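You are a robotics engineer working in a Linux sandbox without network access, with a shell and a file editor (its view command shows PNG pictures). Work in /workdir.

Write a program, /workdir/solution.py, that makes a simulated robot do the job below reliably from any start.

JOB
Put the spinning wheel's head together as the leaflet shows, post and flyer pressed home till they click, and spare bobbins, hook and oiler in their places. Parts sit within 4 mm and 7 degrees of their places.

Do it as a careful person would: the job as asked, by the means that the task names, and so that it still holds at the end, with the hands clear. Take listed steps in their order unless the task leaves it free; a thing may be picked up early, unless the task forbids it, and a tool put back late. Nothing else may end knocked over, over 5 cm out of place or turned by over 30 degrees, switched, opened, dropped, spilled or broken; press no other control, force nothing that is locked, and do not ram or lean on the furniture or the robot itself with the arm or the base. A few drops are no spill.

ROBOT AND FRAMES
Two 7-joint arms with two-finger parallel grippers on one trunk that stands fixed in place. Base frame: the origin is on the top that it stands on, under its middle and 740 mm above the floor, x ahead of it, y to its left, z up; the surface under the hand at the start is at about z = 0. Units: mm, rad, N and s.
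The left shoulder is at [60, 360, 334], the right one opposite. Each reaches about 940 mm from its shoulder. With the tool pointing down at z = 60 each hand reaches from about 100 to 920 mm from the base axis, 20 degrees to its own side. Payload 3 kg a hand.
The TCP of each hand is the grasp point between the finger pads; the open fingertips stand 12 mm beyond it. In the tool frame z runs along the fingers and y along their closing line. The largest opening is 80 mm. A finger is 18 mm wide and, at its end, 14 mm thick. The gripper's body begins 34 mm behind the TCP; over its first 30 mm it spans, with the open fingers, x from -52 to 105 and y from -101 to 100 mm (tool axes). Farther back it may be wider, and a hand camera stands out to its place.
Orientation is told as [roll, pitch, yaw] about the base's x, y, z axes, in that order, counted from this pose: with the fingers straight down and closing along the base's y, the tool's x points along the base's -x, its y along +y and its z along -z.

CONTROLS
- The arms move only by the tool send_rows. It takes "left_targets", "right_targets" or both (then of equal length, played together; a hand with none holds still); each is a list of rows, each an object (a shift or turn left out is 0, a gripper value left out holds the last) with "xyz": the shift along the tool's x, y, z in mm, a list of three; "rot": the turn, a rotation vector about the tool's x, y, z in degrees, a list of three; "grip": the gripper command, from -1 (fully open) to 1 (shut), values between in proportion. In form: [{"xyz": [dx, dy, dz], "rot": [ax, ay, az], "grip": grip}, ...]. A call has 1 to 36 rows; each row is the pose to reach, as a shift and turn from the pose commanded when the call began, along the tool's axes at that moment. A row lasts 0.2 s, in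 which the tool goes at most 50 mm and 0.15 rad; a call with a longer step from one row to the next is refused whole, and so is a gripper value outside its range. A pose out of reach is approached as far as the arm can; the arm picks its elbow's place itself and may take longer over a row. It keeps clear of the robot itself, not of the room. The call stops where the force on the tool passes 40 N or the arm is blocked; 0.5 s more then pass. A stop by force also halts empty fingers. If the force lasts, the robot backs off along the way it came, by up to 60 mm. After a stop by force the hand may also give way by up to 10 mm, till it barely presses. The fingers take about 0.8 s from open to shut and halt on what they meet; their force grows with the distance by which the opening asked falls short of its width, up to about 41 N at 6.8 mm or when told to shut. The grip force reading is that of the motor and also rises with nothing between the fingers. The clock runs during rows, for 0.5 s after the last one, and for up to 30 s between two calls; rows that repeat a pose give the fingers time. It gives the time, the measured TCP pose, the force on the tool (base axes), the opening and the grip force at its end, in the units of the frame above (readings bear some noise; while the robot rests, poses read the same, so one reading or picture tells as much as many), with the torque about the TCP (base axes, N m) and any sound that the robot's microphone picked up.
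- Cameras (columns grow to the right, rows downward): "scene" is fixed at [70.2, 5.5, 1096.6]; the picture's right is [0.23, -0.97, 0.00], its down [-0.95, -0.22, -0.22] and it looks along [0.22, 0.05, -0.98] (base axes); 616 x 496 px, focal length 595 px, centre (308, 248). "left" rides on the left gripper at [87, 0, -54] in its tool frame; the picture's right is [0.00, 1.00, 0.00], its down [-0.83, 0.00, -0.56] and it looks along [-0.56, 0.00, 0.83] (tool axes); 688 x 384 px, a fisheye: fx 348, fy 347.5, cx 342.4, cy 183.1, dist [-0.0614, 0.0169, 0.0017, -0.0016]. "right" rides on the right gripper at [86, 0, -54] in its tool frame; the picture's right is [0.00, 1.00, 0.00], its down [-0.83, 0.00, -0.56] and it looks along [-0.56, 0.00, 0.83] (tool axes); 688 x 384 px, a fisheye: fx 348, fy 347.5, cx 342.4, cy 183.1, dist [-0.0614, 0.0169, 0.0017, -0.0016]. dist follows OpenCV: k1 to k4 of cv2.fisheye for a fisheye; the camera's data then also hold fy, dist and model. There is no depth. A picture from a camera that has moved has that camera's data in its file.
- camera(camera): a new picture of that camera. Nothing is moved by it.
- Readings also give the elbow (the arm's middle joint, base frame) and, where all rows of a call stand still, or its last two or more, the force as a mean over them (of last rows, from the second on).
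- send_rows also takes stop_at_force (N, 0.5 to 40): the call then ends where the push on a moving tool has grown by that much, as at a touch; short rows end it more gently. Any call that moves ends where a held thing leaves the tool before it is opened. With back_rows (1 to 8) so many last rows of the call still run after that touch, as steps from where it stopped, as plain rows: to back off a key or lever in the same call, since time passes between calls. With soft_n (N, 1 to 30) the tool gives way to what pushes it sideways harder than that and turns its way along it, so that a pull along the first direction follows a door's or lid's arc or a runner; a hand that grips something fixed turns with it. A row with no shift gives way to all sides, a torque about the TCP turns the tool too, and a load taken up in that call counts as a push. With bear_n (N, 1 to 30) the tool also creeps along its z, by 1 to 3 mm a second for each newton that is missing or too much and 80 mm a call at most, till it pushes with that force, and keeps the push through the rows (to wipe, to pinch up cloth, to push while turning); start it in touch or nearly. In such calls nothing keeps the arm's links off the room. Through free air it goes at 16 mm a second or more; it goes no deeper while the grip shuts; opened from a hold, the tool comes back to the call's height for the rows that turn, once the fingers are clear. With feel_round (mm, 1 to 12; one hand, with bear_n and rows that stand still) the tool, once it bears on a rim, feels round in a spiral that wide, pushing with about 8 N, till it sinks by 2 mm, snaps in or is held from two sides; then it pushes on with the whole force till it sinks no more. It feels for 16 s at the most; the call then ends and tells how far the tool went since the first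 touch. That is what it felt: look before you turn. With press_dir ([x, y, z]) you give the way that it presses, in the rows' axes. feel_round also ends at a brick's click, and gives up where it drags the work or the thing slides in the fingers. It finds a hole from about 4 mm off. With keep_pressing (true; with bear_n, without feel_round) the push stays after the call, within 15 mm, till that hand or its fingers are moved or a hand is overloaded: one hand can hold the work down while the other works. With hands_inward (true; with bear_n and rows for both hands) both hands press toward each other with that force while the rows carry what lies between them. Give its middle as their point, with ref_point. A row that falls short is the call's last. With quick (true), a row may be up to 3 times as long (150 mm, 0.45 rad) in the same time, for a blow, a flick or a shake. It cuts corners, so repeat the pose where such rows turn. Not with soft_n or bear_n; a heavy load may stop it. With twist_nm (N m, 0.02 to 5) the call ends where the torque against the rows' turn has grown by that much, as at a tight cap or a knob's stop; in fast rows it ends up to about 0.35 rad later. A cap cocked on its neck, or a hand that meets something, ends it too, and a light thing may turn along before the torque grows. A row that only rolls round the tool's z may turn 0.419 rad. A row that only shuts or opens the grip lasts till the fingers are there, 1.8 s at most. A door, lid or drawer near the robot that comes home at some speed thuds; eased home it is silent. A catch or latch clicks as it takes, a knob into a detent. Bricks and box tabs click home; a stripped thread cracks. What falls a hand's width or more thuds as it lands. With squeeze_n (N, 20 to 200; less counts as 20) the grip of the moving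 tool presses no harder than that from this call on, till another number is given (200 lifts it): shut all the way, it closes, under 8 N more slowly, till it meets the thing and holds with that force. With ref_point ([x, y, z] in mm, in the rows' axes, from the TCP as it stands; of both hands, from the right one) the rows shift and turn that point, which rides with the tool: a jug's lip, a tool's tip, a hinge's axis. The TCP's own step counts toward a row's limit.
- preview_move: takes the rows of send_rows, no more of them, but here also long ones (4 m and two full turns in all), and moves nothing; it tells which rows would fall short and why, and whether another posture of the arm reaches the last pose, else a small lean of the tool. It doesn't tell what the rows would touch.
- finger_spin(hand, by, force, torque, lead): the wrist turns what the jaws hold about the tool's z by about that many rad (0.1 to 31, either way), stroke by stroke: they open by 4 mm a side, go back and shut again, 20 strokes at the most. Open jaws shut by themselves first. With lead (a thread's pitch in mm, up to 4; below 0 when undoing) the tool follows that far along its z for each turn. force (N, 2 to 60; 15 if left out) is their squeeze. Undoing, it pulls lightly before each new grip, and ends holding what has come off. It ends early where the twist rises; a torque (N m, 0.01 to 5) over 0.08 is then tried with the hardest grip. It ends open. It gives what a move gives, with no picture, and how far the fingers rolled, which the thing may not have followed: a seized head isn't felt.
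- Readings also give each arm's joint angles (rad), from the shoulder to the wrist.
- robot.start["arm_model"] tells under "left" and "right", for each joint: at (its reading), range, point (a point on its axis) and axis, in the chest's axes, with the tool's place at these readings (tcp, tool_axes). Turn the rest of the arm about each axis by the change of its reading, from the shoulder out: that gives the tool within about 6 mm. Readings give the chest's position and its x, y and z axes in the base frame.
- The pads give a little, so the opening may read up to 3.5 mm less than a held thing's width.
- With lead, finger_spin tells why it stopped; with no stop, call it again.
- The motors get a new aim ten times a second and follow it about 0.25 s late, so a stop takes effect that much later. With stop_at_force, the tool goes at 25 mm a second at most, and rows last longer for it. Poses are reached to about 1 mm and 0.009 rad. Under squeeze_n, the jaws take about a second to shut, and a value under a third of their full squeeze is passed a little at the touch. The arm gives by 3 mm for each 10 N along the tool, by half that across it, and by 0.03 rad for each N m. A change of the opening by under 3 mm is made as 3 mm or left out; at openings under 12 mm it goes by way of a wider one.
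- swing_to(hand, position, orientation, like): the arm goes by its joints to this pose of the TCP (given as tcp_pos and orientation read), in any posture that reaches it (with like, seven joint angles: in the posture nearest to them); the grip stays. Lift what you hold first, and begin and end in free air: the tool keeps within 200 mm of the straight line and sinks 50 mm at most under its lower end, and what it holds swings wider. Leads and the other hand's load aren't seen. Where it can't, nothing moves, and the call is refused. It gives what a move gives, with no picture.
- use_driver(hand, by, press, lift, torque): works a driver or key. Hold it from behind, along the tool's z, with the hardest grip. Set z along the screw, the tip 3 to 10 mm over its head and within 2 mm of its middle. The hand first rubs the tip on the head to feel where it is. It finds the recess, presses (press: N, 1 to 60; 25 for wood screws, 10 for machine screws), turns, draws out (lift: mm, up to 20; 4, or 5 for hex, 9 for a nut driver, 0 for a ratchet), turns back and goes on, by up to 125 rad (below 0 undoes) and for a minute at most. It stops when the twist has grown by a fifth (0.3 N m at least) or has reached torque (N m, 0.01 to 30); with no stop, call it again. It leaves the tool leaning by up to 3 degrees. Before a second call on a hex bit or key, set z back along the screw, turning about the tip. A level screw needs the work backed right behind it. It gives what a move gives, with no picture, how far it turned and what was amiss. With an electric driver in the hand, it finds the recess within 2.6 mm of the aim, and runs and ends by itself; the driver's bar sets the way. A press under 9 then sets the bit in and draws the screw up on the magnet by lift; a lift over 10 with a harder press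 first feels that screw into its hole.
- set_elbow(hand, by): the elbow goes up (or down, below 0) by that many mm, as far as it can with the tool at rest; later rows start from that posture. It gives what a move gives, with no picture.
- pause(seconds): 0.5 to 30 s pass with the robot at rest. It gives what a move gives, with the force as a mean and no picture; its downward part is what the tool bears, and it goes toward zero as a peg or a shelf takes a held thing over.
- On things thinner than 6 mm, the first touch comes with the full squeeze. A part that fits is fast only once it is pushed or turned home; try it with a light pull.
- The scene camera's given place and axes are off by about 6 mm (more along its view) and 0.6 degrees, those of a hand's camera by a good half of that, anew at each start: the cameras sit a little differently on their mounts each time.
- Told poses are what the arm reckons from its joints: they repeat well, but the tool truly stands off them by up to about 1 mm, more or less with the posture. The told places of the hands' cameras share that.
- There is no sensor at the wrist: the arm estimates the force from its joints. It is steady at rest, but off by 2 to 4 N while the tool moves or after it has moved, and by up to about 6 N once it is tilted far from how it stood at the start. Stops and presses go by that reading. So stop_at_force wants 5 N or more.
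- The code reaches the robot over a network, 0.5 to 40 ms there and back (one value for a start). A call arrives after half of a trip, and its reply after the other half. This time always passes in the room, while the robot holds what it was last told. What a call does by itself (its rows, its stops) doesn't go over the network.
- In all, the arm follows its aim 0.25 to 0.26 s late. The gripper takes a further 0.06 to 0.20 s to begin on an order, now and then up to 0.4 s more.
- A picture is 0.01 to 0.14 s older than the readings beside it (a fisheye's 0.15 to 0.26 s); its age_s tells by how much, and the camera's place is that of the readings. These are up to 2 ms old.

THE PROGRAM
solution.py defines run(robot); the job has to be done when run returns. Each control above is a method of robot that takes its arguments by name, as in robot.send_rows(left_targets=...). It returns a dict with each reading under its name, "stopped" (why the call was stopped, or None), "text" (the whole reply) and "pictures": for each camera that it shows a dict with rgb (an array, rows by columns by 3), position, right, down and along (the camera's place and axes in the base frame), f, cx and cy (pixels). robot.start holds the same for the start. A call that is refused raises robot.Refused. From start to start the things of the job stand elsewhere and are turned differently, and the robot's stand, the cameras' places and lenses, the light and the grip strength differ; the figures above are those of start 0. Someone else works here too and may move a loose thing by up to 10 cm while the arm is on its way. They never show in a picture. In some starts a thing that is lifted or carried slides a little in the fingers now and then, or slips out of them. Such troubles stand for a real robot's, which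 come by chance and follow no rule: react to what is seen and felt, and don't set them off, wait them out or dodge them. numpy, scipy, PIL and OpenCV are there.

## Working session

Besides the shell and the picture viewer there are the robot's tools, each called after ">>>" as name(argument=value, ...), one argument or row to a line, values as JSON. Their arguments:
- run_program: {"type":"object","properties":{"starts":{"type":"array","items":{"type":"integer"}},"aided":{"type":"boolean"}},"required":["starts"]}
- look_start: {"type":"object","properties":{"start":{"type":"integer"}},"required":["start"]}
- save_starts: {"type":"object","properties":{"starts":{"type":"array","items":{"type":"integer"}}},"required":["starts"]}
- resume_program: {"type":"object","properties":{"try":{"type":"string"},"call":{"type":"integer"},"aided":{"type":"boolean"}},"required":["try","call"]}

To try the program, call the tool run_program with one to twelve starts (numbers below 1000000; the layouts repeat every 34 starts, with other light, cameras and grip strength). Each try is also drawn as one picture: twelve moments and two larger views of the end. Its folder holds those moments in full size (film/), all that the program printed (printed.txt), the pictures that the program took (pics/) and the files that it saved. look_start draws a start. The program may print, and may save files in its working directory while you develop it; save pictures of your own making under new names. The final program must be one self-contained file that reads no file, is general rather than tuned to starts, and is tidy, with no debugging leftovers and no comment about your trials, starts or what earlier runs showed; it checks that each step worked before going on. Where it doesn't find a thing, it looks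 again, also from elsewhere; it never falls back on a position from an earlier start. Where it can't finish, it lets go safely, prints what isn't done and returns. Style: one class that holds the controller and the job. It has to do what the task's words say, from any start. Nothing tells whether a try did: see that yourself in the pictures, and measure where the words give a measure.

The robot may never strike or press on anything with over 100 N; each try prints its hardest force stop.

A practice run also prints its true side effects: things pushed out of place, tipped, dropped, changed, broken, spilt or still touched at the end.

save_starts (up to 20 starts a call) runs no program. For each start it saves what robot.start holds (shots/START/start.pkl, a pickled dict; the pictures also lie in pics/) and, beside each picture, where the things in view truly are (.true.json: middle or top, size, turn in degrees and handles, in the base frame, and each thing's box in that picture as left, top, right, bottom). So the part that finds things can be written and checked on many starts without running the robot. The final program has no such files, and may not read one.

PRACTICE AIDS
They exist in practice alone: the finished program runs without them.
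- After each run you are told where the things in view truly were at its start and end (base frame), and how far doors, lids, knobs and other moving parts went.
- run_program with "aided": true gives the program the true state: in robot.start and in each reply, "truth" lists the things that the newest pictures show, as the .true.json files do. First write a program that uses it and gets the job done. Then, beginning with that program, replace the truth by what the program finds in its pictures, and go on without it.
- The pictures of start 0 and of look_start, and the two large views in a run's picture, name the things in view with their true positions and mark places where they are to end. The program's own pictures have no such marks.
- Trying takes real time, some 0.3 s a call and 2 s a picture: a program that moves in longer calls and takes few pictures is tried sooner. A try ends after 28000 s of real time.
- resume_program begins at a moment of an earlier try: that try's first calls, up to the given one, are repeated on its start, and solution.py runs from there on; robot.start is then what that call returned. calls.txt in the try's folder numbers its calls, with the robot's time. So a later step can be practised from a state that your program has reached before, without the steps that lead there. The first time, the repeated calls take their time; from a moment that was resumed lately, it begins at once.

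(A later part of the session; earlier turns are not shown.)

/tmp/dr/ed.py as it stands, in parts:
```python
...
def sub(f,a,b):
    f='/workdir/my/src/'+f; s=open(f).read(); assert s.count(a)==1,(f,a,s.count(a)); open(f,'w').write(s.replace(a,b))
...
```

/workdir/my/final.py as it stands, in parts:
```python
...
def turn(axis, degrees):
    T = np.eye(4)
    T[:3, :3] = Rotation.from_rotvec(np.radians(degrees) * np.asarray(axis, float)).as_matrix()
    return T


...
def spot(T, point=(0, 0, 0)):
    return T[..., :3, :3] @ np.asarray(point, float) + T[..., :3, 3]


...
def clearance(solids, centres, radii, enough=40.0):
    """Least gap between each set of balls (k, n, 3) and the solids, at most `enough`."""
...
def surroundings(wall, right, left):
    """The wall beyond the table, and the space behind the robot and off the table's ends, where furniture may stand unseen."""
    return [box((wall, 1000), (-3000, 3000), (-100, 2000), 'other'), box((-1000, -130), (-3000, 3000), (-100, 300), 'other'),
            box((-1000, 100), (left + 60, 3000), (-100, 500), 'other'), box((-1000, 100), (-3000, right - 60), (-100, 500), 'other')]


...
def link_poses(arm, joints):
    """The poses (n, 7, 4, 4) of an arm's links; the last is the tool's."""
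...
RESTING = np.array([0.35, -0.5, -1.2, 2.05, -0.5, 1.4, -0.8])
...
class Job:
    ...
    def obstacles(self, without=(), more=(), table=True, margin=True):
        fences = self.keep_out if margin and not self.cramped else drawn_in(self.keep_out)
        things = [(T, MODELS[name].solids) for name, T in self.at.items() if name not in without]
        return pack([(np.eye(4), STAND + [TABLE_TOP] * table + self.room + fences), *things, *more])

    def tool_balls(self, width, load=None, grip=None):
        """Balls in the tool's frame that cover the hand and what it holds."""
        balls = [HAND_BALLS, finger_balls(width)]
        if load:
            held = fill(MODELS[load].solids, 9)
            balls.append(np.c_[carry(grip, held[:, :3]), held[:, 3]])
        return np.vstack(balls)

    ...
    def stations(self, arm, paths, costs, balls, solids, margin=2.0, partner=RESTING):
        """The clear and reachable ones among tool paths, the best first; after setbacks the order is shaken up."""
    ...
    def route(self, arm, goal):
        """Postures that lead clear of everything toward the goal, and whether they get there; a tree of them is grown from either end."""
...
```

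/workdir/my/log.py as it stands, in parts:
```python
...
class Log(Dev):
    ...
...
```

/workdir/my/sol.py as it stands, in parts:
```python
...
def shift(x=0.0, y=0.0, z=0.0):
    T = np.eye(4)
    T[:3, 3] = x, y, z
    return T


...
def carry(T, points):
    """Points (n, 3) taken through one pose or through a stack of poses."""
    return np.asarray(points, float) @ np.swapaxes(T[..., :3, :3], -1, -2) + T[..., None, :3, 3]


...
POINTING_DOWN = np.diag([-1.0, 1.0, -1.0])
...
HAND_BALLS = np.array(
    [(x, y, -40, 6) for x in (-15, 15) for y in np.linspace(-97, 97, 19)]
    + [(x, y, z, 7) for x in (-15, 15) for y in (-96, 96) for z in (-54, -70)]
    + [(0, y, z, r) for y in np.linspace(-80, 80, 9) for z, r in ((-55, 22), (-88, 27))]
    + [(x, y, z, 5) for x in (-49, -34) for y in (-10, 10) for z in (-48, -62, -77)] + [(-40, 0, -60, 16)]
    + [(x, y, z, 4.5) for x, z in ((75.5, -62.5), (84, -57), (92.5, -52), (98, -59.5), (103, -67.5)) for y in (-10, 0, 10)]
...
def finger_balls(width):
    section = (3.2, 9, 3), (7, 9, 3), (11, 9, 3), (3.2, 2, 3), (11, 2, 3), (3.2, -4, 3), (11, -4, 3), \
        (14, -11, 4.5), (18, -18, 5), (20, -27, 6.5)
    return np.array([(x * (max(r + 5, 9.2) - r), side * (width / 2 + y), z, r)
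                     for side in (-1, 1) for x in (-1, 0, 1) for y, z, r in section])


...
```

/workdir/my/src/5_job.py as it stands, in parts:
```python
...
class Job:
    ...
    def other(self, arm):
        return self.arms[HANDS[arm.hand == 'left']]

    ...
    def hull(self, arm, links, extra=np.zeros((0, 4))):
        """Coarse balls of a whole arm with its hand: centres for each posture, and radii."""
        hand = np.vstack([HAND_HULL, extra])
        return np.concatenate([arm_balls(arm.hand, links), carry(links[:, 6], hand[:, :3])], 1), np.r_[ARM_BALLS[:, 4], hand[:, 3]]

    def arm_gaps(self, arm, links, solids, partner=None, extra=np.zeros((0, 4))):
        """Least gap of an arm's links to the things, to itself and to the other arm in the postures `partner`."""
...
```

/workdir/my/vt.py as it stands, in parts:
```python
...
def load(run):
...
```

View /workdir/runs/041_start429/film.png

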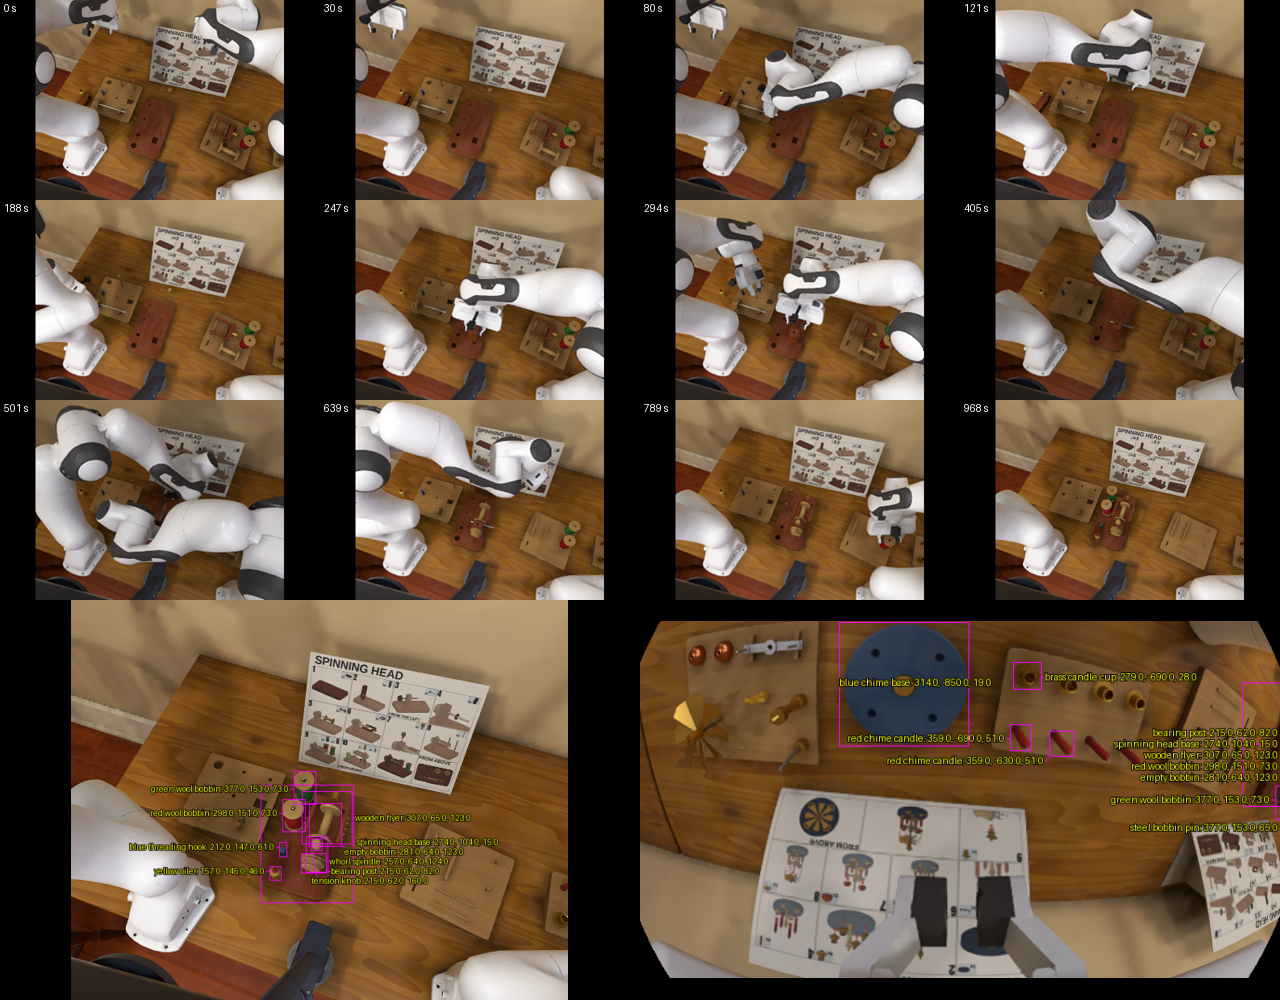

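```bash
cd /workdir/my; sed -n 1,58p src/5_job.py; sed -n 126,350p src/5_job.py
```

```text
# ---------------------------------------------------------------- the job

MOUNT_SIGMA = np.array([3, 3, 3, 0.006, 0.006, 0.006])
TOOL_SIGMA = np.array([0.4, 0.4, 0.4, 0.0008, 0.0008, 0.0008])
TABLE = (0, 755), (-1000, 1200)
NEAREST_WALL, NEAREST_END = 670, 440
HAND_LIMITS = -100, 930
SWEEP = (('left', 700, 180), ('left', 350, 180), ('left', 100, 0), ('left', 520, 0),
         ('right', -420, 180), ('right', -60, 180), ('right', -250, 0))
SEEN, SURE = 0.3, 0.3
TRIES, LAST_RESORT, SEARCHES = 10, 3, 2
LEAD_IN = 28.0
FALLS = 0, 1, 7, 14
PROBES = [[(0, 0)], [(0, 0)], 1.3 * ANY_ROLL[::4, :2, 0], 2.6 * ANY_ROLL[::2, :2, 0]]
NUDGES = 0, 0, 2.6, -2.6, 0, -4.5, 4.5, 1.5
RESTING = np.array([0.35, -0.5, -1.2, 2.05, -0.5, 1.4, -0.8])
TIGHTEST_ELBOW = 3.0

# A station is a path of tool poses, with the arm's posture at each of them.
Station = namedtuple('Station', 'arm path joints cost index')


class Setback(Exception):
    """A step did not work."""


class NoPlan(Setback):
    """A step could not be planned."""


class Lost(Setback):
    """A thing could not be found."""


class Slip(Exception):
    """A part has left the fingers."""


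class Job:
    def __init__(self, robot):
        self.robot = robot
        self.random = np.random.default_rng(0)
        self.mount = {camera: np.eye(4) for camera in HANDS + ('scene',)}
        self.table_tint = {}
        self.at = {}
        self.on = {}
        self.clicked = False
        self.setbacks = 0
        self.spindle_in_doubt = False
        self.lost_at = np.array([350.0, 0, 0])
        self.taken_from = {}
        self.keep_out = []
        self.pale = KDTree(np.zeros((0, 2)))
        self.doubted = []
        self.cramped = False
        self.top = TABLE
        self.room = surroundings(NEAREST_WALL, -NEAREST_END, NEAREST_END)
        self.first_at = {}

    # ------------------------------------------------------------ keeping clear

    def obstacles(self, without=(), more=(), table=True, margin=True):
        fences = self.keep_out if margin and not self.cramped else drawn_in(self.keep_out)
        things = [(T, MODELS[name].solids) for name, T in self.at.items() if name not in without]
        return pack([(np.eye(4), STAND + [TABLE_TOP] * table + self.room + fences), *things, *more])

    def tool_balls(self, width, load=None, grip=None):
        """Balls in the tool's frame that cover the hand and what it holds."""
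        balls = [HAND_BALLS, finger_balls(width)]
        if load:
            held = fill(MODELS[load].solids, 9)
            balls.append(np.c_[carry(grip, held[:, :3]), held[:, 3]])
        return np.vstack(balls)

    def hull(self, arm, links, extra=np.zeros((0, 4))):
        """Coarse balls of a whole arm with its hand: centres for each posture, and radii."""
        hand = np.vstack([HAND_HULL, extra])
        return np.concatenate([arm_balls(arm.hand, links), carry(links[:, 6], hand[:, :3])], 1), np.r_[ARM_BALLS[:, 4], hand[:, 3]]

    def arm_gaps(self, arm, links, solids, partner=None, extra=np.zeros((0, 4))):
        """Least gap of an arm's links to the things, to itself and to the other arm in the postures `partner`."""
        centres, radii = self.hull(arm, links, extra)
        link = np.r_[ARM_LINK, np.full(len(radii) - len(ARM_LINK), 7)]
        moving, upper, lower, wrist = (link > 1) & (link < 7), link < 3, link > 3, (link > 4) & (link < 7)
        gaps = np.minimum(clearance(solids, centres[:, moving], radii[moving]),
                          ball_gaps(centres[:, upper], radii[upper], centres[:, lower], radii[lower]) - 20)
        hand = np.vstack([HAND_BALLS[::2], finger_balls(30)[::7]])
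        gaps = np.minimum(gaps, clearance(TRUNK, carry(links[:, 6], hand[:, :3]), hand[:, 3], 62) - max(22 - 7 * self.setbacks, 0))
        gaps = np.minimum(gaps, clearance(TRUNK, centres[:, wrist], radii[wrist], 52) - 12)
        rear, ceiling = HAND_LIMITS
        gaps = np.minimum(gaps, np.minimum(centres[:, link == 7, 0] - rear, ceiling - centres[:, link == 7, 2]).min(1))
        forearm = (link == 4) & (np.r_[ARM_BALLS[:, 3], np.zeros(len(radii) - len(ARM_LINK))] < -100)
        gaps = np.minimum(gaps, 15 + ball_gaps(centres[:, forearm], radii[forearm], centres[:, link == 7], radii[link == 7]))
        if partner is not None:
            for others in self.hull(self.other(arm), link_poses(self.other(arm), partner))[0]:
                gaps = np.minimum(gaps, ball_gaps(centres, radii, others[None], radii[:len(others)]) - 27)
        return gaps

    def screen(self, arm, paths, costs, balls, solids, margin):
        """The costs of tool paths (n, k, 4, 4): endless where the hand would touch something or cannot reach."""
        costs = np.array(costs, float)
        for k in reversed(range(paths.shape[1])):
            live = np.flatnonzero(np.isfinite(costs))
            gap = clearance(solids, carry(paths[live, k], balls[:, :3]), balls[:, 3], margin + 10)
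            costs[live] += np.where(gap > margin, 3 / paths.shape[1] * (1 - (gap - margin) / 10) ** 2, np.inf)
        for k in {0, paths.shape[1] - 1}:
            live = np.flatnonzero(np.isfinite(costs))
            q, room = postures(arm, paths[live, k], 36)
            costs[live] += 0.15 * np.where(room > 0.04, strain(arm, q), np.inf).min(1)
        return costs

    def stations(self, arm, paths, costs, balls, solids, margin=2.0, partner=RESTING):
        """The clear and reachable ones among tool paths, the best first; after setbacks the order is shaken up."""
        costs = self.screen(arm, paths, costs, balls, solids, margin) + 0.7 * self.setbacks * self.random.random(len(paths))
        live, middle, rated = np.flatnonzero(np.isfinite(costs)), (2 * paths.shape[1]) // 3, []
        q, room = postures(arm, paths[live, middle])
        awkward = np.where(room > 0.06, strain(arm, q), np.inf)
        for _ in range(4 if len(paths) > 100 else 8):
            rows = np.flatnonzero(np.isfinite(awkward).any(1))
            if not len(rows):
                break
            index = np.argmin(awkward[rows], 1)
            trial = q[rows, index]
            gap = self.arm_gaps(arm, link_poses(arm, trial), solids, partner)
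            rating = (costs[live[rows]] + awkward[rows, index] + 2 * (1 - gap / 40) ** 2
                      + 0.2 * apart(trial, arm.joints))
            rated += [(rating[i], live[rows[i]], trial[i]) for i in np.flatnonzero(gap > 7)]
            awkward[rows] = np.where(np.abs(q[rows] - trial[:, None]).max(-1) < 0.3, np.inf, awkward[rows])
        done = []
        for cost, i, trial in sorted(rated, key=lambda r: r[0])[:30]:
            if all(i != k or (len(paths) < 8 and apart(trial, q) > 0.35) for k, q in done):
                joints = self.run_through(arm, paths[i], middle, trial, solids, partner)
                if joints is not None:
                    done.append((i, trial))
                    yield Station(arm, paths[i], joints, cost, i)

    def run_through(self, arm, path, middle, joints, solids, partner):
        """The postures in which an arm runs clear along a path, by way of the given one at its middle pose; or None."""
        for q in (relax(arm, joints), joints):
            legs = {middle: q[None]}
            for k in (*range(middle + 1, len(path)), *range(middle - 1, -1, -1)):
                last = k + np.sign(middle - k)
                legs[k] = follow(arm, legs[last][-1], subdivide(path[[last, k]], 25))
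                if legs[k] is None:
                    break
            else:
                if self.at_ease(arm, np.vstack(list(legs.values())), solids, partner):
                    return np.array([legs[k][-1] for k in range(len(path))])
        return None

    def at_ease(self, arm, way, solids, partner):
        """Whether postures keep off the joints' limits, off those in which the arm locks, and off the things."""
        links = link_poses(arm, way)
        return (np.minimum(way - arm.low, arm.high - way).min() > 0.04 and np.linalg.svd(jacobian(arm, links))[1].min() > 30
                and self.arm_gaps(arm, links, solids, partner).min() > 5)

    def passage(self, arm, ends, care):
        """A function that tells how far the way between two postures is clear; it asks for less room near a route's ends."""
        other, balls = self.other(arm), self.tool_balls(arm.width, arm.load, arm.grip)
        solids = self.obstacles(more=[(other.tool @ other.grip, MODELS[other.load].solids)] if other.load else [])
        extra = balls[len(HAND_BALLS) + len(finger_balls(0)):][::6] + (0, 0, 0, 8)

        def measure(joints):
            links = link_poses(arm, joints)
            centres = carry(links[:, 6], balls[:, :3])
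            return np.c_[clearance(solids, centres, balls[:, 3]), self.arm_gaps(arm, links, solids, other.joints, extra),
                         (centres[..., 2] - balls[:, 3]).min(1)], spot(links[:, 6])

        end_gaps, end_tips = measure(ends)

        def advance(a, b):
            marks = carry(link_poses(arm, np.linspace(a, b, 7))[:, 6], [(0, 0, -250), (110, 100, 0), (-110, -100, 0)])
            line = np.linspace(a, b, int(np.linalg.norm(np.diff(marks, axis=0), axis=-1).sum(0).max() / 16) + 3)
            for i in range(1, len(line), 12):
                gaps, tips = measure(line[i:i + 12])
                away = np.linalg.norm(tips[:, None] - end_tips, axis=-1)[..., None]
                needed = (end_gaps - (2, 2, 10) + care * away * (0.15, 0.05, 0.25)).min(1)
                clear = (gaps > np.minimum(needed, (12, 6, 20) + care * np.array((16, 12, 110)))).all(1)
                if not clear.all():
                    return line[i + np.argmin(clear) - 1]
            return b

        return advance

    def route(self, arm, goal):
        """Postures that lead clear of everything toward the goal, and whether they get there; a tree of them is grown from either end."""
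        ends = np.array([arm.joints, goal])
        trees = [[[end]] for end in ends]
        for trial in range(400 * min(1 + self.setbacks, 4)):
            if trial in range(0, 400, 100):
                advance = self.passage(arm, ends, 1 - trial / 350)
                if advance(arm.joints, goal) is goal:
                    return [goal], True
            side = trial % 2 if trial < 40 else int(self.random.random() * sum(map(len, trees)) < len(trees[0]))
            if trial < 8 or self.random.random() < 0.6:
                some = [trees[side][i] for i in self.random.integers(1 if trial < 8 else len(trees[side]), size=3)]
                chain = max(some, key=lambda chain: apart(chain[-1], chain[0]))
                tool, stray = link_poses(arm, chain[-1])[0, 6], min(trial // 2 / 6, 1) * self.random.normal(0, (50, 50, 50, 0.2, 0.2, 0.3))
                way = follow(arm, chain[-1], subdivide([tool, shift(z=150 if trial < 8 else 60) @ tool @ twist(stray)], 80, 20))
                target = chain[-1] if way is None else way[-1] + self.random.normal(0, 0.04 * (trial > 8), 7)
            else:
                target = self.random.dirichlet((1, 1, 0.4)) @ [*ends, RESTING] + self.random.normal(0, 0.2 + trial % 400 / 500, 7)
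                target[1] -= 0.3
                chain = min(trees[side], key=lambda chain: apart(chain[-1], target) + 0.2 * len(chain))
            target = np.clip(target, arm.low + 0.06, arm.high - 0.06)
            node = advance(chain[-1], target)
            if apart(node, chain[-1]) > 0.06:
                chain = chain + [node if node is target else 0.8 * node + 0.2 * chain[-1]]
                trees[side].append(chain)
                for other in sorted(trees[1 - side], key=lambda other: apart(other[-1], node) - self.random.random())[:2]:
                    if advance(chain[-1], other[-1]) is other[-1]:
                        return shortened((chain + other[::-1])[::1 - 2 * side], advance), True
        return shortened(min(trees[0], key=lambda chain: apart(chain[-1], goal)), advance), False

    def travel(self, arm, way):
        """Swing through postures, in pieces that each keep the tool near a straight line."""
        for goal in way:
            start, arm.watching = arm.joints, False
            for count in range(1, 9):
                tips = spot(link_poses(arm, np.linspace(start, goal, 4 * count + 1))[:, 6])
                pieces = np.array([tips[4 * i:4 * i + 5] for i in range(count)])
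                chords = np.linspace(pieces[:, 0], pieces[:, 4], 5, axis=1)
                sinks = pieces[:, [0, 4], 2].min(1) - pieces[..., 2].min(1)
                if np.linalg.norm(pieces - chords, axis=-1).max() < 110 and sinks.max() < 30:
                    break
            stages = np.linspace(start, goal, count + 1)
            for before, joints in zip(stages, stages[1:]):
                if not self.swing(arm, joints):
                    self.swing(arm, before)
                    raise Setback(f'the {arm.hand} arm was stopped on its way')

    def park(self, arm):
        """Take an arm as near to its resting posture as it can get; tell whether it got there."""
        way, arrives = self.route(arm, RESTING) if np.abs(arm.joints - RESTING).max() > 0.25 else ([], True)
        self.travel(arm, way)
        return arrives

    def make_room(self, arm):
        """Park an arm; where the other one bars its way, the two give way in turn."""
        for _ in range(3):
            if self.park(arm):
                return
            self.park(self.other(arm))

    def go(self, station, beside=False):
        """Bring an arm to the start of a station; the other arm makes room unless it works beside it."""
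        arm, other = station.arm, self.other(station.arm)
        if not beside:
            way = np.vstack([np.linspace(arm.joints, station.joints[0], 8), station.joints])
            if ball_gaps(*self.hull(arm, link_poses(arm, way)), *self.hull(other, link_poses(other, other.joints))).min() < 90:
                self.make_room(other)
        way, arrives = self.route(arm, station.joints[0])
        if not arrives and not beside and np.abs(other.joints - RESTING).max() > 0.25:
            self.make_room(other)
            way, arrives = self.route(arm, station.joints[0])
        try:
            self.travel(arm, way if arrives else [])
        except NoPlan:
            return False
        return arrives

    def reach(self, stations, beside=False, width=None):
        """Go to the first of the stations that there is a way to, with the jaws at a width."""
        for station in islice(stations, 4):
            if width is not None and abs(station.arm.width - width) > 3:
                self.jaws(station.arm, width)
            if self.go(station, beside):
                return station
        raise NoPlan('there is no clear way there')
```

```bash
cd /workdir; cp solution.py my/run041.py; cat > solution.py <<'E'
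def run(robot):
    print(robot.start['text'][:1500])
    print({k: v for k, v in robot.start.items() if k not in ('pictures', 'text', 'arm_model')})
    for c in ('scene', 'left', 'right'):
        robot.camera(camera=c)
E
```

```text
(no output)
```

>>> resume_program(
  try="041_start429",
  call=381,
)

```text
start 429: the program ran to its end; ended at 825 s after 3 calls; force stops 1, the hardest at 200 N; side effects: none; picture: runs/042_start429/film.png
truly, at the start (base frame, mm): spinning head base middle [229.0, 105.0, 15.0], turned 1.0 degrees; whorl spindle middle [248.0, 328.0, 47.0], turned -11.0 degrees; leather washer middle [244.0, -175.0, 25.0], turned 172.0 degrees; empty bobbin middle [232.0, -272.0, 46.0], turned 172.0 degrees; tension knob middle [451.0, 82.0, 20.0], turned 87.0 degrees; blue threading hook middle [316.0, 406.0, 61.0], turned -88.0 degrees; yellow oiler middle [278.0, 505.0, 40.0], turned 35.0 degrees; steel bobbin pin middle [395.0, 258.0, 65.0], turned -88.0 degrees; red wool bobbin middle [292.0, -338.0, 63.0], turned -98.0 degrees; steel bobbin pin middle [393.0, 333.0, 65.0], turned -88.0 degrees; green wool bobbin middle [366.0, -348.0, 63.0], turned -98.0 degrees; bearing post middle [212.0, 489.0, 18.0], turned -8.0 degrees; wooden flyer middle [331.0, -235.0, 38.0], turned 79.0 degrees; spinning head leaflet middle [598.0, 12.0, 133.0], turned -85.0 degrees; spindle parts board middle [315.0, 331.0, 25.0], turned -88.0 degrees
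truly, at the end (base frame, mm): spinning head base middle [269.0, 104.0, 15.0], turned 2.0 degrees; whorl spindle middle [149.0, 59.0, 124.0], turned 80.0 degrees; leather washer middle [272.0, 149.0, 33.0], turned 61.0 degrees; empty bobbin middle [258.0, 154.0, 56.0], turned 88.0 degrees; tension knob middle [214.0, 60.0, 180.0], turned 179.0 degrees; blue threading hook middle [316.0, 406.0, 61.0], turned -88.0 degrees; yellow oiler middle [278.0, 505.0, 40.0], turned 35.0 degrees; steel bobbin pin middle [313.0, 141.0, 42.0], turned -76.0 degrees; red wool bobbin middle [227.0, 103.0, 62.0], turned -76.0 degrees; steel bobbin pin middle [250.0, 179.0, 34.0], turned -96.0 degrees; green wool bobbin middle [366.0, -348.0, 63.0], turned -98.0 degrees; bearing post middle [209.0, 61.0, 84.0], turned 2.0 degrees; wooden flyer middle [316.0, 66.0, 38.0], turned -5.0 degrees; red chime candle middle [359.0, -690.0, 51.0], turned -90.0 degrees; brass candle cup middle [279.0, -690.0, 28.0], turned -90.0 degrees; blue chime base middle [314.0, -850.0, 19.0], turned -90.0 degrees
clock: 825.3
left_tcp_pos: [694.4, 329.0, 486.2]
left_orientation: [0.372, 0.192, -2.34]
left_wrist_force: [-14.3, -3.0, -0.2]
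left_ft_torque: [0.01, -0.98, 0.92]
left_gripper_width: 65.5
left_grip_force: 0.0
left_joint angles: [0.417, -0.005, -0.394, 1.808, 0.143, 0.944, -2.416]
left_elbow: [140.9, 359.0, 649.9]
right_tcp_pos: [303.3, -795.2, 386.7]
right_orientation: [0.045, 0.074, 0.131]
right_wrist_force: [1.2, 0.1, -1.5]
right_ft_torque: [0.01, 0.17, 0.1]
right_gripper_width: 60.5
right_grip_force: 0.2
right_joint angles: [0.356, -0.501, -1.201, 2.049, -0.503, 1.401, -0.794]
right_elbow: [-31.0, -475.9, 625.0]
chest position: [0.1, -0.0, 333.9]
chest axes: [[1.0, -0.0004, 0.0002], [0.0004, 1.0, 0.0], [-0.0002, 0.0, 1.0]]
stops so far: 1, the hardest at 200 N
stopped (left hand): the force on the tool passed its limit at 200 N (the readings are from after the stop); the commanded pose is now the measured one
{'stopped': 'stopped (left hand): the force on the tool passed its limit at 200 N (the readings are from after the stop); the commanded pose is now the measured one', 'clock': 825.3, 'left_tcp_pos': [694.4, 329.0, 486.2], 'left_orientation': [0.372, 0.192, -2.34], 'left_wrist_force': [-14.3, -3.0, -0.2], 'left_ft_torque': [0.01, -0.98, 0.92], 'left_gripper_width': 65.5, 'left_grip_force': 0.0, 'left_joint angles': [0.417, -0.005, -0.394, 1.808, 0.143, 0.944, -2.416], 'left_elbow': [140.9, 359.0, 649.9], 'right_tcp_pos': [303.3, -795.2, 386.7], 'right_orientation': [0.045, 0.074, 0.131], 'right_wrist_force': [1.2, 0.1, -1.5], 'right_ft_torque': [0.01, 0.17, 0.1], 'right_gripper_width': 60.5, 'right_grip_force': 0.2, 'right_joint angles': [0.356, -0.501, -1.201, 2.049, -0.503, 1.401, -0.794], 'right_elbow': [-31.0, -475.9, 625.0], 'chest position': [0.1, -0.0, 333.9], 'chest axes': [[1.0, -0.0004, 0.0002], [0.0004, 1.0, 0.0], [-0.0002, 0.0, 1.0]], 'stops so far': '1, the hardest at 200 N',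 'stopped (left hand)': 'the force on the tool passed its limit at 200 N (the readings are from after the stop); the commanded pose is now the measured one'}
```

```bash
cd /workdir; cp my/run041.py solution.py; ls -d runs/042*; ls runs/042*/pics | tail; cd my; grep -n "spindle_in_doubt" src/*.py; grep -n "def seat_spindle" -B2 -A60 src/*.py | cut -d- -f3- | cut -c1-170; grep -n "^STAND\|^TRUNK\|^ARM_BALLS\|^HAND_HULL" -A7 src/*.py | cut -c1-220
```

```text
runs/042_start429
421_scene.json
421_scene.png
422_left.json
422_left.png
423_right.json
423_right.png
src/5_job.py:49:        self.spindle_in_doubt = False
src/8_do.py:280:                self.spindle_in_doubt = True
src/8_do.py:307:                self.spindle_in_doubt = False
src/8_do.py:382:                self.spindle_in_doubt = self.may_go_unbacked(name)
src/8_do.py:383:                if not self.spindle_in_doubt:
src/8_do.py:534:            self.spindle_in_doubt = out > 0
src/8_do.py:538:            if self.spindle_in_doubt:
            self.put(station.arm, [station])

src/8_do.py:519:    def seat_spindle(self):
        """If the spindle stands out, push it home by its whorl or draw it on by its shaft; if need be, move the base first."""
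        def behind():
            return merge(*(self.whorl_stations(arm) for arm in self.free_arms()), key=lambda station: station.cost)

        def push():
            self.back_spindle(behind(), False)
            self.draw_back()

        def draw(handles):
            out = handles[0].early
            if out >= self.short('spindle'):
                raise NoPlan('the spindle is too far in for that')
            self.drag('spindle', 'spindle', handles, self.place_of('spindle') @ short_of('spindle', out))
            self.note_spindle(out)
            self.spindle_in_doubt = out > 0

        helps = [partial(draw, SHAFT_HANDLES), partial(self.shift_base, 'spindle', behind, 60)]
        for attempt in range(5):
            if self.spindle_in_doubt:
                self.gauge_spindle()
            if 'spindle' not in self.group('base') or self.short('spindle') <= 3:
                return
            steps = [push, partial(draw, TIP_HANDLES), *(helps[::-1] if attempt or self.setbacks else helps)]
            self.first_that_works(steps, 'no hand can get at the spindle')
        raise Setback('the spindle still stands out')

    # ------------------------------------------------------------ the whole job

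    def draw_back(self):
        for arm in self.arms.values():
            with suppress(Setback, Slip):
                if arm.slipped:
                    self.shed(arm)
                self.withdraw(arm)

    def see_to(self, name):
        """Put one part in its place; whatever goes wrong, draw back and try again."""
        self.cramped, vain_searches = False, 0
        for self.setbacks in range(TRIES):
            try:
                if name not in self.group('base'):
                    self.assemble(name)
                return self.seat_spindle()
            except Exception as trouble:
                print(f'Setback with the {name}: {trouble}.')
                self.draw_back()
                vain_searches += isinstance(trouble, Lost)
                if vain_searches == SEARCHES:
                    break
        raise Setback(f'the {name} could not be put in its place')

    def work(self):
        try:
            self.survey()
            self.first_at = dict(self.at)
            for name in PARTS:
                self.see_to(name)
        except Setback as trouble:
            print(f'Stopped: {trouble}.')
        for step, arm in product((self.lay_aside, self.make_room), self.arms.values()):
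src/4_arm.py:13:ARM_BALLS = np.array([
src/4_arm.py-14-    (0, 0, -65, 0, 60), (0, 0, -25, -60, 60), (0, 0, 0, -120, 60), (0, 0, 0, -170, 60),
src/4_arm.py-15-    (1, 0, 0, 25, 58), (1, 0, 0, 70, 58), (1, 0, -65, 30, 58), (1, 0, -120, 0, 58), (1, 0, -170, 0, 58),
src/4_arm.py-16-    (2, 0, 0, -110, 60), (2, 20, 10, -60, 56), (2, 82, 55, 0, 56), (2, 82, 20, 0, 56),
src/4_arm.py-17-    (3, 0, 0, 20, 56), (3, 0, 0, 55, 56), (3, -45, 35, 25, 56), (3, -82, 70, 0, 58), (3, -82, 110, 0, 58),
src/4_arm.py-18-    (4, 0, 0, -225, 58), (4, 0, 45, -180, 48), (4, 0, 80, -135, 34), (4, 0, 85, -95, 36), (4, 0, 85, -55, 40),
src/4_arm.py-19-    (4, 0, 75, 0, 54), (4, 0, 45, 0, 54),
src/4_arm.py-20-    (5, 0, 0, 0, 52), (5, 45, 10, 0, 52), (5, 88, 35, 0, 48), (5, 88, -10, 0, 48),
--
src/4_arm.py:36:HAND_HULL = np.array([(0, y, -70, 42) for y in (-68, -23, 23, 68)] + [(0, y, -8, 24) for y in (-40, 0, 40)]
src/4_arm.py-37-                     + [(94, 0, -65, 24), (-36, 0, -62, 26)], float)
src/4_arm.py-38-
src/4_arm.py-39-# The camera's mast and the arms' feet.
src/4_arm.py:40:STAND = ([rod(0, 75, 50, 'robot'), box((-110, 78), (-30, 30), (70, 105), 'robot'),
src/4_arm.py-41-          rod(0, 900, 20, 'robot', at=shift(z=95) @ turn(Y, -12))]
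src/4_arm.py-42-         + [rod(0, 300, 60, 'robot', at=shift(60, y)) for y in (-360, 360)]
src/4_arm.py-43-         + [rod(0, 130, 76, 'robot', at=shift(60, y)) for y in (-360, 360)]
src/4_arm.py-44-         + [box((-98, 60), (y - 97, y + 97), (0, 110), 'robot') for y in (-360, 360)])
src/4_arm.py:45:TRUNK = pack([(np.eye(4), STAND)])
src/4_arm.py-46-TABLE_TOP = box((-70, 800), (-3000, 3000), (-100, 0), 'table')
src/4_arm.py-47-
src/4_arm.py-48-
src/4_arm.py-49-def finger_balls(width):
src/4_arm.py-50-    section = (3.2, 9, 3), (7, 9, 3), (11, 9, 3), (3.2, 2, 3), (11, 2, 3), (3.2, -4, 3), (11, -4, 3), \
src/4_arm.py-51-        (14, -11, 4.5), (18, -18, 5), (20, -27, 6.5)
src/4_arm.py-52-    return np.array([(x * (max(r + 5, 9.2) - r), side * (width / 2 + y), z, r)
```

```bash
cd /workdir; cmp solution.py runs/041_start429/solution.py && echo restored; python3 -c "
from PIL import Image
import glob
a=[Image.open('runs/042_start429/pics/'+n).convert('RGB') for n in ('421_scene.png','422_left.png','423_right.png')]
f=sorted(glob.glob('runs/042_start429/film/*'))[-1]
a.append(Image.open(f).convert('RGB'))
W=Image.new('RGB',(1380,900))
for im,p in zip(a,((0,0),(690,0),(690,500),(0,500))): W.paste(im.resize((497,400)) if p==(0,500) else im,p)
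W.save('my/v.png')"; cd my; grep -n "def surroundings" -A14 src/*.py; grep -n "surroundings(\|self.room" src/*.py; grep -n "def survey_room\|def find_room\|def measure_room\|def .*wall" -A32 src/*.py | cut -c1-190 | head -90
```

```text
restored
src/2_models.py:123:def surroundings(wall, right, left):
src/2_models.py-124-    """The wall beyond the table, and the space behind the robot and off the table's ends, where furniture may stand unseen."""
src/2_models.py-125-    return [box((wall, 1000), (-3000, 3000), (-100, 2000), 'other'), box((-1000, -130), (-3000, 3000), (-100, 300), 'other'),
src/2_models.py-126-            box((-1000, 100), (left + 60, 3000), (-100, 500), 'other'), box((-1000, 100), (-3000, right - 60), (-100, 500), 'other')]
src/2_models.py-127-
src/2_models.py-128-
src/2_models.py-129-def middle_of(model):
src/2_models.py-130-    solids = pack([(np.eye(4), model.solids)])
src/2_models.py-131-    return np.average(solids.centre, 0, solids.half.prod(1))
src/2_models.py-132-
src/2_models.py-133-
src/2_models.py-134-def resting(model, tilt, roll):
src/2_models.py-135-    T = turn(Y, tilt) @ turn(Z, roll)
src/2_models.py-136-    return shift(*-spot(T, middle_of(model))[:2], -extents(pack([(T, model.solids)]))[0].min()) @ T
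src/2_models.py-137-
src/2_models.py:123:def surroundings(wall, right, left):
src/5_job.py:57:        self.room = surroundings(NEAREST_WALL, -NEAREST_END, NEAREST_END)
src/5_job.py:132:        return pack([(np.eye(4), STAND + [TABLE_TOP] * table + self.room + fences), *things, *more])
src/6_tfind.py:230:        self.room = surroundings(wall, *self.top[1])
src/2_models.py:123:def surroundings(wall, right, left):
src/2_models.py-124-    """The wall beyond the table, and the space behind the robot and off the table's ends, where furniture may stand unseen."""
src/2_models.py-125-    return [box((wall, 1000), (-3000, 3000), (-100, 2000), 'other'), box((-1000, -130), (-3000, 3000), (-100, 300), 'other'),
src/2_models.py-126-            box((-1000, 100), (left + 60, 3000), (-100, 500), 'other'), box((-1000, 100), (-3000, right - 60), (-100, 500), 'other')]
src/2_models.py-127-
src/2_models.py-128-
src/2_models.py-129-def middle_of(model):
src/2_models.py-130-    solids = pack([(np.eye(4), model.solids)])
src/2_models.py-131-    return np.average(solids.centre, 0, solids.half.prod(1))
src/2_models.py-132-
src/2_models.py-133-
src/2_models.py-134-def resting(model, tilt, roll):
src/2_models.py-135-    T = turn(Y, tilt) @ turn(Z, roll)
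src/2_models.py-136-    return shift(*-spot(T, middle_of(model))[:2], -extents(pack([(T, model.solids)]))[0].min()) @ T
src/2_models.py-137-
src/2_models.py-138-
src/2_models.py-139-def yaws(name, tilt, step):
src/2_models.py-140-    """The turns on the table, in steps, in which a thing with a tilt looks different."""
src/2_models.py-141-    on_end = name in PARTS and tilt % 180 == 0
src/2_models.py-142-    return range(0, 360 // len(PARTS[name].turns) if on_end else 180 if name in REVERSIBLE else 360, 15 if on_end else step)
src/2_models.py-143-
src/2_models.py-144-
src/2_models.py-145-def settled(model, T, ground):
src/2_models.py-146-    """The pose into which a part tips when it is let down on the table and on some low solids."""
src/2_models.py-147-    balls, middle = fill(model.solids, 4, True), middle_of(model)
src/2_models.py-148-    ground = pick_out(ground, distances(ground, spot(T, middle)[None])[0] < np.linalg.norm(balls[:, :3] - middle, axis=1).max() + 30)
src/2_models.py-149-    for tipping in (1.5, 5), (0.4,):
src/2_models.py-150-        tips = np.array([np.eye(4)] + [turn(axis, degrees) for axis in ANY_ROLL[::3, :3, 0] for degrees in tipping])
src/2_models.py-151-        for _ in range(20):
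src/2_models.py-152-            poses = shift(*spot(T, middle)) @ tips @ shift(*-spot(T, middle)) @ T
src/2_models.py-153-            centres = carry(poses, balls[:, :3])
src/2_models.py-154-            lifts = np.max(heights(ground, centres.reshape(-1, 3)).reshape(len(poses), -1) + balls[:, 3] - centres[..., 2], 1)
src/2_models.py-155-            best = np.argmin(lifts - 0.04 * max(tipping) * (np.arange(len(tips)) == 0))
```

View /workdir/my/v.png

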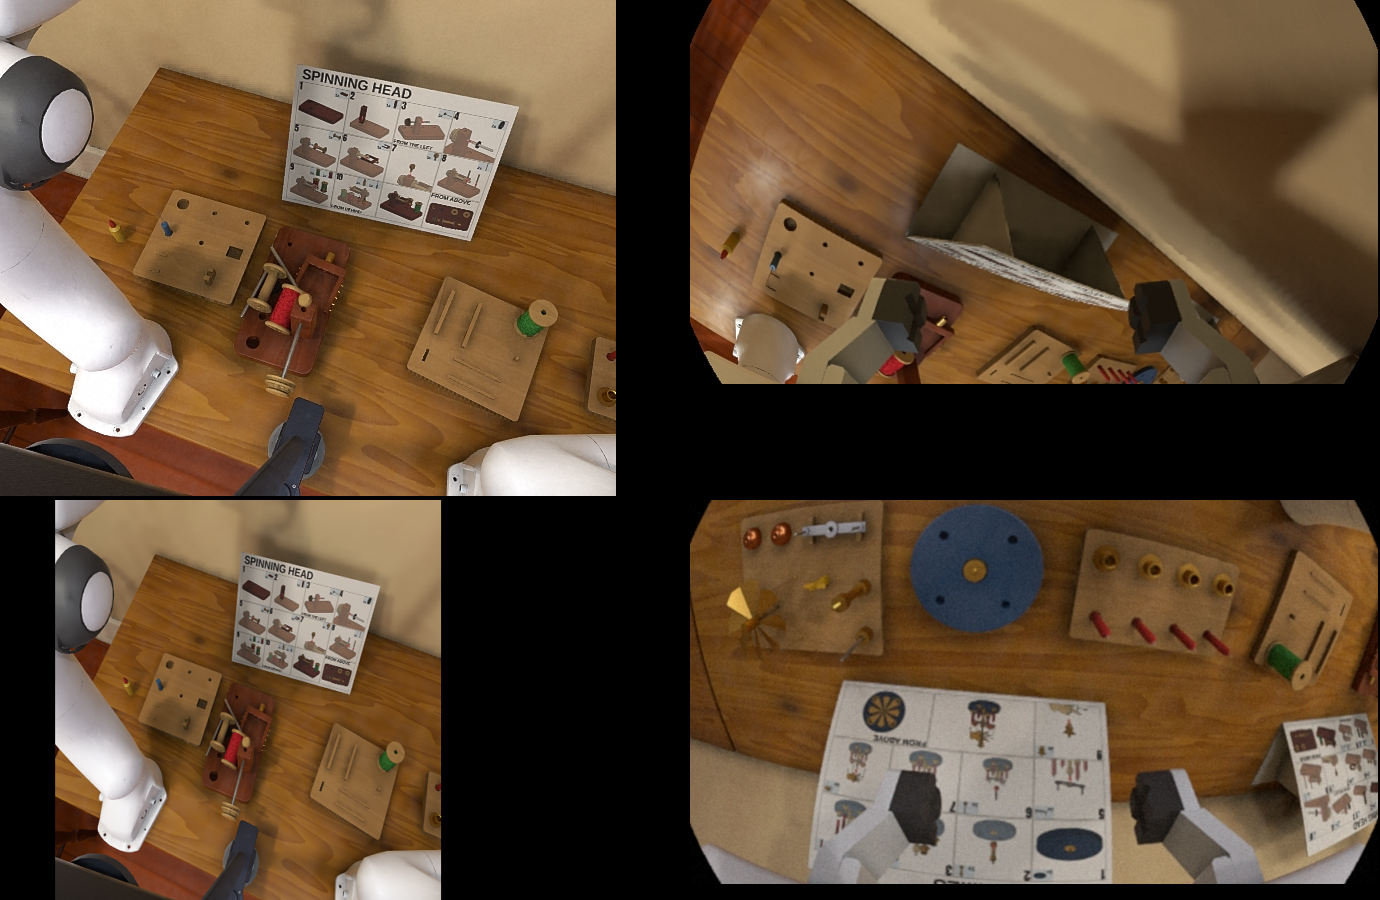

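```bash
cd /workdir/my; sed -n 205,234p src/6_tfind.py; timeout 40 python3 - <<'E'
import numpy as np, json
from sol import *
T=shift(694.4,329,486.2); T[:3,:3]=Rotation.from_euler('xyz',[0.372,0.192,-2.34]).as_matrix()@POINTING_DOWN
b=np.vstack([HAND_BALLS,finger_balls(65)]); c=carry(T,b[:,:3]); i=np.argmax(c[:,0]+b[:,3]); print('front of hand',c[i],b[i],c[i,0]+b[i,3])
for p,px in (('runs/041_start429/pics/000_scene.json',[(162,69),(290,96),(520,163),(612,188)]),):
    d=json.load(open('/workdir/'+p))
    for u,v in px:
        r=np.array(d['along'])+np.array(d['right'])*(u-d['cx'])/d['f']+np.array(d['down'])*(v-d['cy'])/d['f']
        print(np.array(d['position'])-r*d['position'][2]/r[2])
E
```

```text
        """The three views that show a point largest."""
        def size(view):
            seen = spot(inverse(self.eye(view)), point)
            return in_picture(view, project(view, seen), 10) * view.focal[0] / np.linalg.norm(seen)
        return sorted(views, key=size)[-3:]

    def calibrate(self, views):
        """Match the large things and the cameras' places on their mounts together."""
        names = [*TOPS, 'red bobbin', 'green bobbin']
        items = [sought([name], MODELS[name], self.at[name], (15, 15, 0, 0, 0, 3), shift(*spot(self.at[name]))) for name in names]
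        self.fit(items, views, (12, 8, 5, 3, 2, 1.5), calibrate=True)
        for name, item in zip(TOPS, items):
            self.move(name, item.pose)

    def map_table(self, views):
        """Find how far the table reaches, with the wall behind it, and fence off the leaflets and whatever else is not of this job."""
        cell, self.keep_out = 10, []
        grid = chart(TABLE, cell)
        masks = [silhouettes(view, self.eye(view), self.bodies(view)) for view in views]
        like, weight = self.overhead(views, masks, grid, 'table', 0)
        bare = np.max(like * (weight > 0.05), 0) > 0.5
        depths = np.max(ndimage.binary_opening(bare, np.ones((5, 3))) * grid[..., 0], 0)
        sides = grid[0, depths > 0, 1]
        wall = max(np.percentile(depths[depths > 0], 90), NEAREST_WALL)
        self.top = (0, wall), (sides.min(), sides.max() + cell)
        self.room = surroundings(wall, *self.top[1])
        other = ~bare & (weight.max(0) > 0.1) & (grid[..., 0] < wall - cell)
        other &= (grid[..., 1] > sides.min()) & (grid[..., 1] < sides.max() - 30)
        paper = np.max(self.overhead(views, masks, grid, 'paper', 0)[0] * (weight > 0.05), 0) > 0.5
        sheets, count = ndimage.label(ndimage.binary_opening(ndimage.binary_closing(other & paper, np.ones((3, 3))), np.ones((3, 3))))
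front of hand [749.49448843 276.89432937 560.25130946] [ 15.  97. -40.   6.] 755.4944884297332
[747.05059338 640.00059155   0.        ]
[774.31170033 299.6246583    0.        ]
[ 766.84352743 -275.10512047    0.        ]
[ 769.04310235 -483.89183792    0.        ]
```

```bash
cd /workdir/my; export OMP_NUM_THREADS=1 OPENBLAS_NUM_THREADS=1; python3 - <<'E'
from ed import *
sub('5_job.py',"""            centres = carry(links[:, 6], balls[:, :3])
            return np.c_[clearance(solids, centres, balls[:, 3]), self.arm_gaps(arm, links, solids, other.joints, extra),
                         (centres[..., 2] - balls[:, 3]).min(1)], spot(links[:, 6])
""","""            centres, (hull, radii) = carry(links[:, 6], balls[:, :3]), self.hull(arm, links, extra)
            over_table, off_wall = (centres[..., 2] - balls[:, 3]).min(1), self.top[0][1] - (hull[..., 0] + radii).max(1)
            return np.c_[clearance(solids, centres, balls[:, 3]), self.arm_gaps(arm, links, solids, other.joints, extra),
                         over_table, off_wall], spot(links[:, 6])
""")
sub('5_job.py',"(end_gaps - (2, 2, 10) + care * away * (0.15, 0.05, 0.25))","(end_gaps - (2, 2, 10, 5) + care * away * (0.15, 0.05, 0.25, 0.15))")
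sub('5_job.py',"(12, 6, 20) + care * np.array((16, 12, 110))","(12, 6, 20, 50) + care * np.array((16, 12, 110, 25))")
E
./build.sh; diff final.py run041.py; nproc; for n in 21 22 23 24; do (timeout 75 python3 -u dry.py $n > dry_$n.log 2>&1 &) ; done; sleep 77; for n in 21 22 23 24; do echo == $n; tail -n 14 dry_$n.log | cut -c1-150; done
```

```text
1133,1134c1133
<             centres, (hull, radii) = carry(links[:, 6], balls[:, :3]), self.hull(arm, links, extra)
<             over_table, off_wall = (centres[..., 2] - balls[:, 3]).min(1), self.top[0][1] - (hull[..., 0] + radii).max(1)
---
>             centres = carry(links[:, 6], balls[:, :3])
1136c1135
<                          over_table, off_wall], spot(links[:, 6])
---
>                          (centres[..., 2] - balls[:, 3]).min(1)], spot(links[:, 6])
1146,1147c1145,1146
<                 needed = (end_gaps - (2, 2, 10, 5) + care * away * (0.15, 0.05, 0.25, 0.15)).min(1)
<                 clear = (gaps > np.minimum(needed, (12, 6, 20, 50) + care * np.array((16, 12, 110, 25)))).all(1)
---
>                 needed = (end_gaps - (2, 2, 10) + care * away * (0.15, 0.05, 0.25)).min(1)
>                 clear = (gaps > np.minimum(needed, (12, 6, 20) + care * np.array((16, 12, 110)))).all(1)
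1
== 21
== 21
== 22
== 22
== 23
== 23
== 24
== 24
```

```bash
cd /workdir/my; export OMP_NUM_THREADS=1 OPENBLAS_NUM_THREADS=1; timeout 50 python3 -u - <<'E'
import pickle, glob, time, numpy as np
from types import SimpleNamespace
import final as F
st=pickle.load(open(sorted(glob.glob('/workdir/shots/*/start.pkl'))[0],'rb'))
job=F.Job(SimpleNamespace(start=st,Refused=RuntimeError))
for wall in (755,670):
  job.top=(0,wall),(-1000,700); job.room=F.surroundings(wall,-1000,700)
  for hand,arm in job.arms.items():
    keep=arm.joints
    for goal in (F.RESTING,):
        t=time.time(); way,ok=job.route(arm,goal); print(wall,hand,ok,len(way),round(time.time()-t,1))
job.top=(0,755),(-1000,700); job.room=F.surroundings(755,-1000,700)
L,R=job.arms['left'],job.arms['right']; R.joints=F.RESTING.copy(); L.joints=F.RESTING.copy()
for p,yaw in (((366,-250,220),90),((366,-250,220),0),((520,100,200),180),((590,300,150),0),((300,100,250),-90)):
    T=F.shift(*p)@F.turn(F.Z,yaw); T[:3,:3]=T[:3,:3]@F.POINTING_DOWN
    s=next(job.stations(L,T[None,None],[0],job.tool_balls(60),job.obstacles()),None)
    if s is None: print(p,'no station'); continue
    t=time.time(); way,ok=job.route(L,s.joints[0]); pts=np.vstack([np.linspace(a,b,20) for a,b in zip([L.joints]+list(way),way)])
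    c,r=job.hull(L,F.link_poses(L,pts)); print(p,yaw,ok,len(way),round(time.time()-t,1),'front',(c[...,0]+r).max().round())
E
```

```text
755 left True 1 0.0
755 right True 1 0.0
670 left True 2 0.1
670 right True 2 0.1
(366, -250, 220) 90 True 3 0.4 front 643.0
(366, -250, 220) 0 True 3 0.1 front 675.0
(520, 100, 200) 180 True 2 0.1 front 664.0
(590, 300, 150) 0 True 1 0.0 front 662.0
(300, 100, 250) -90 True 1 0.0 front 571.0
```

```bash
cd /workdir; cp my/final.py solution.py; grep -c off_wall solution.py
```

```text
2
```

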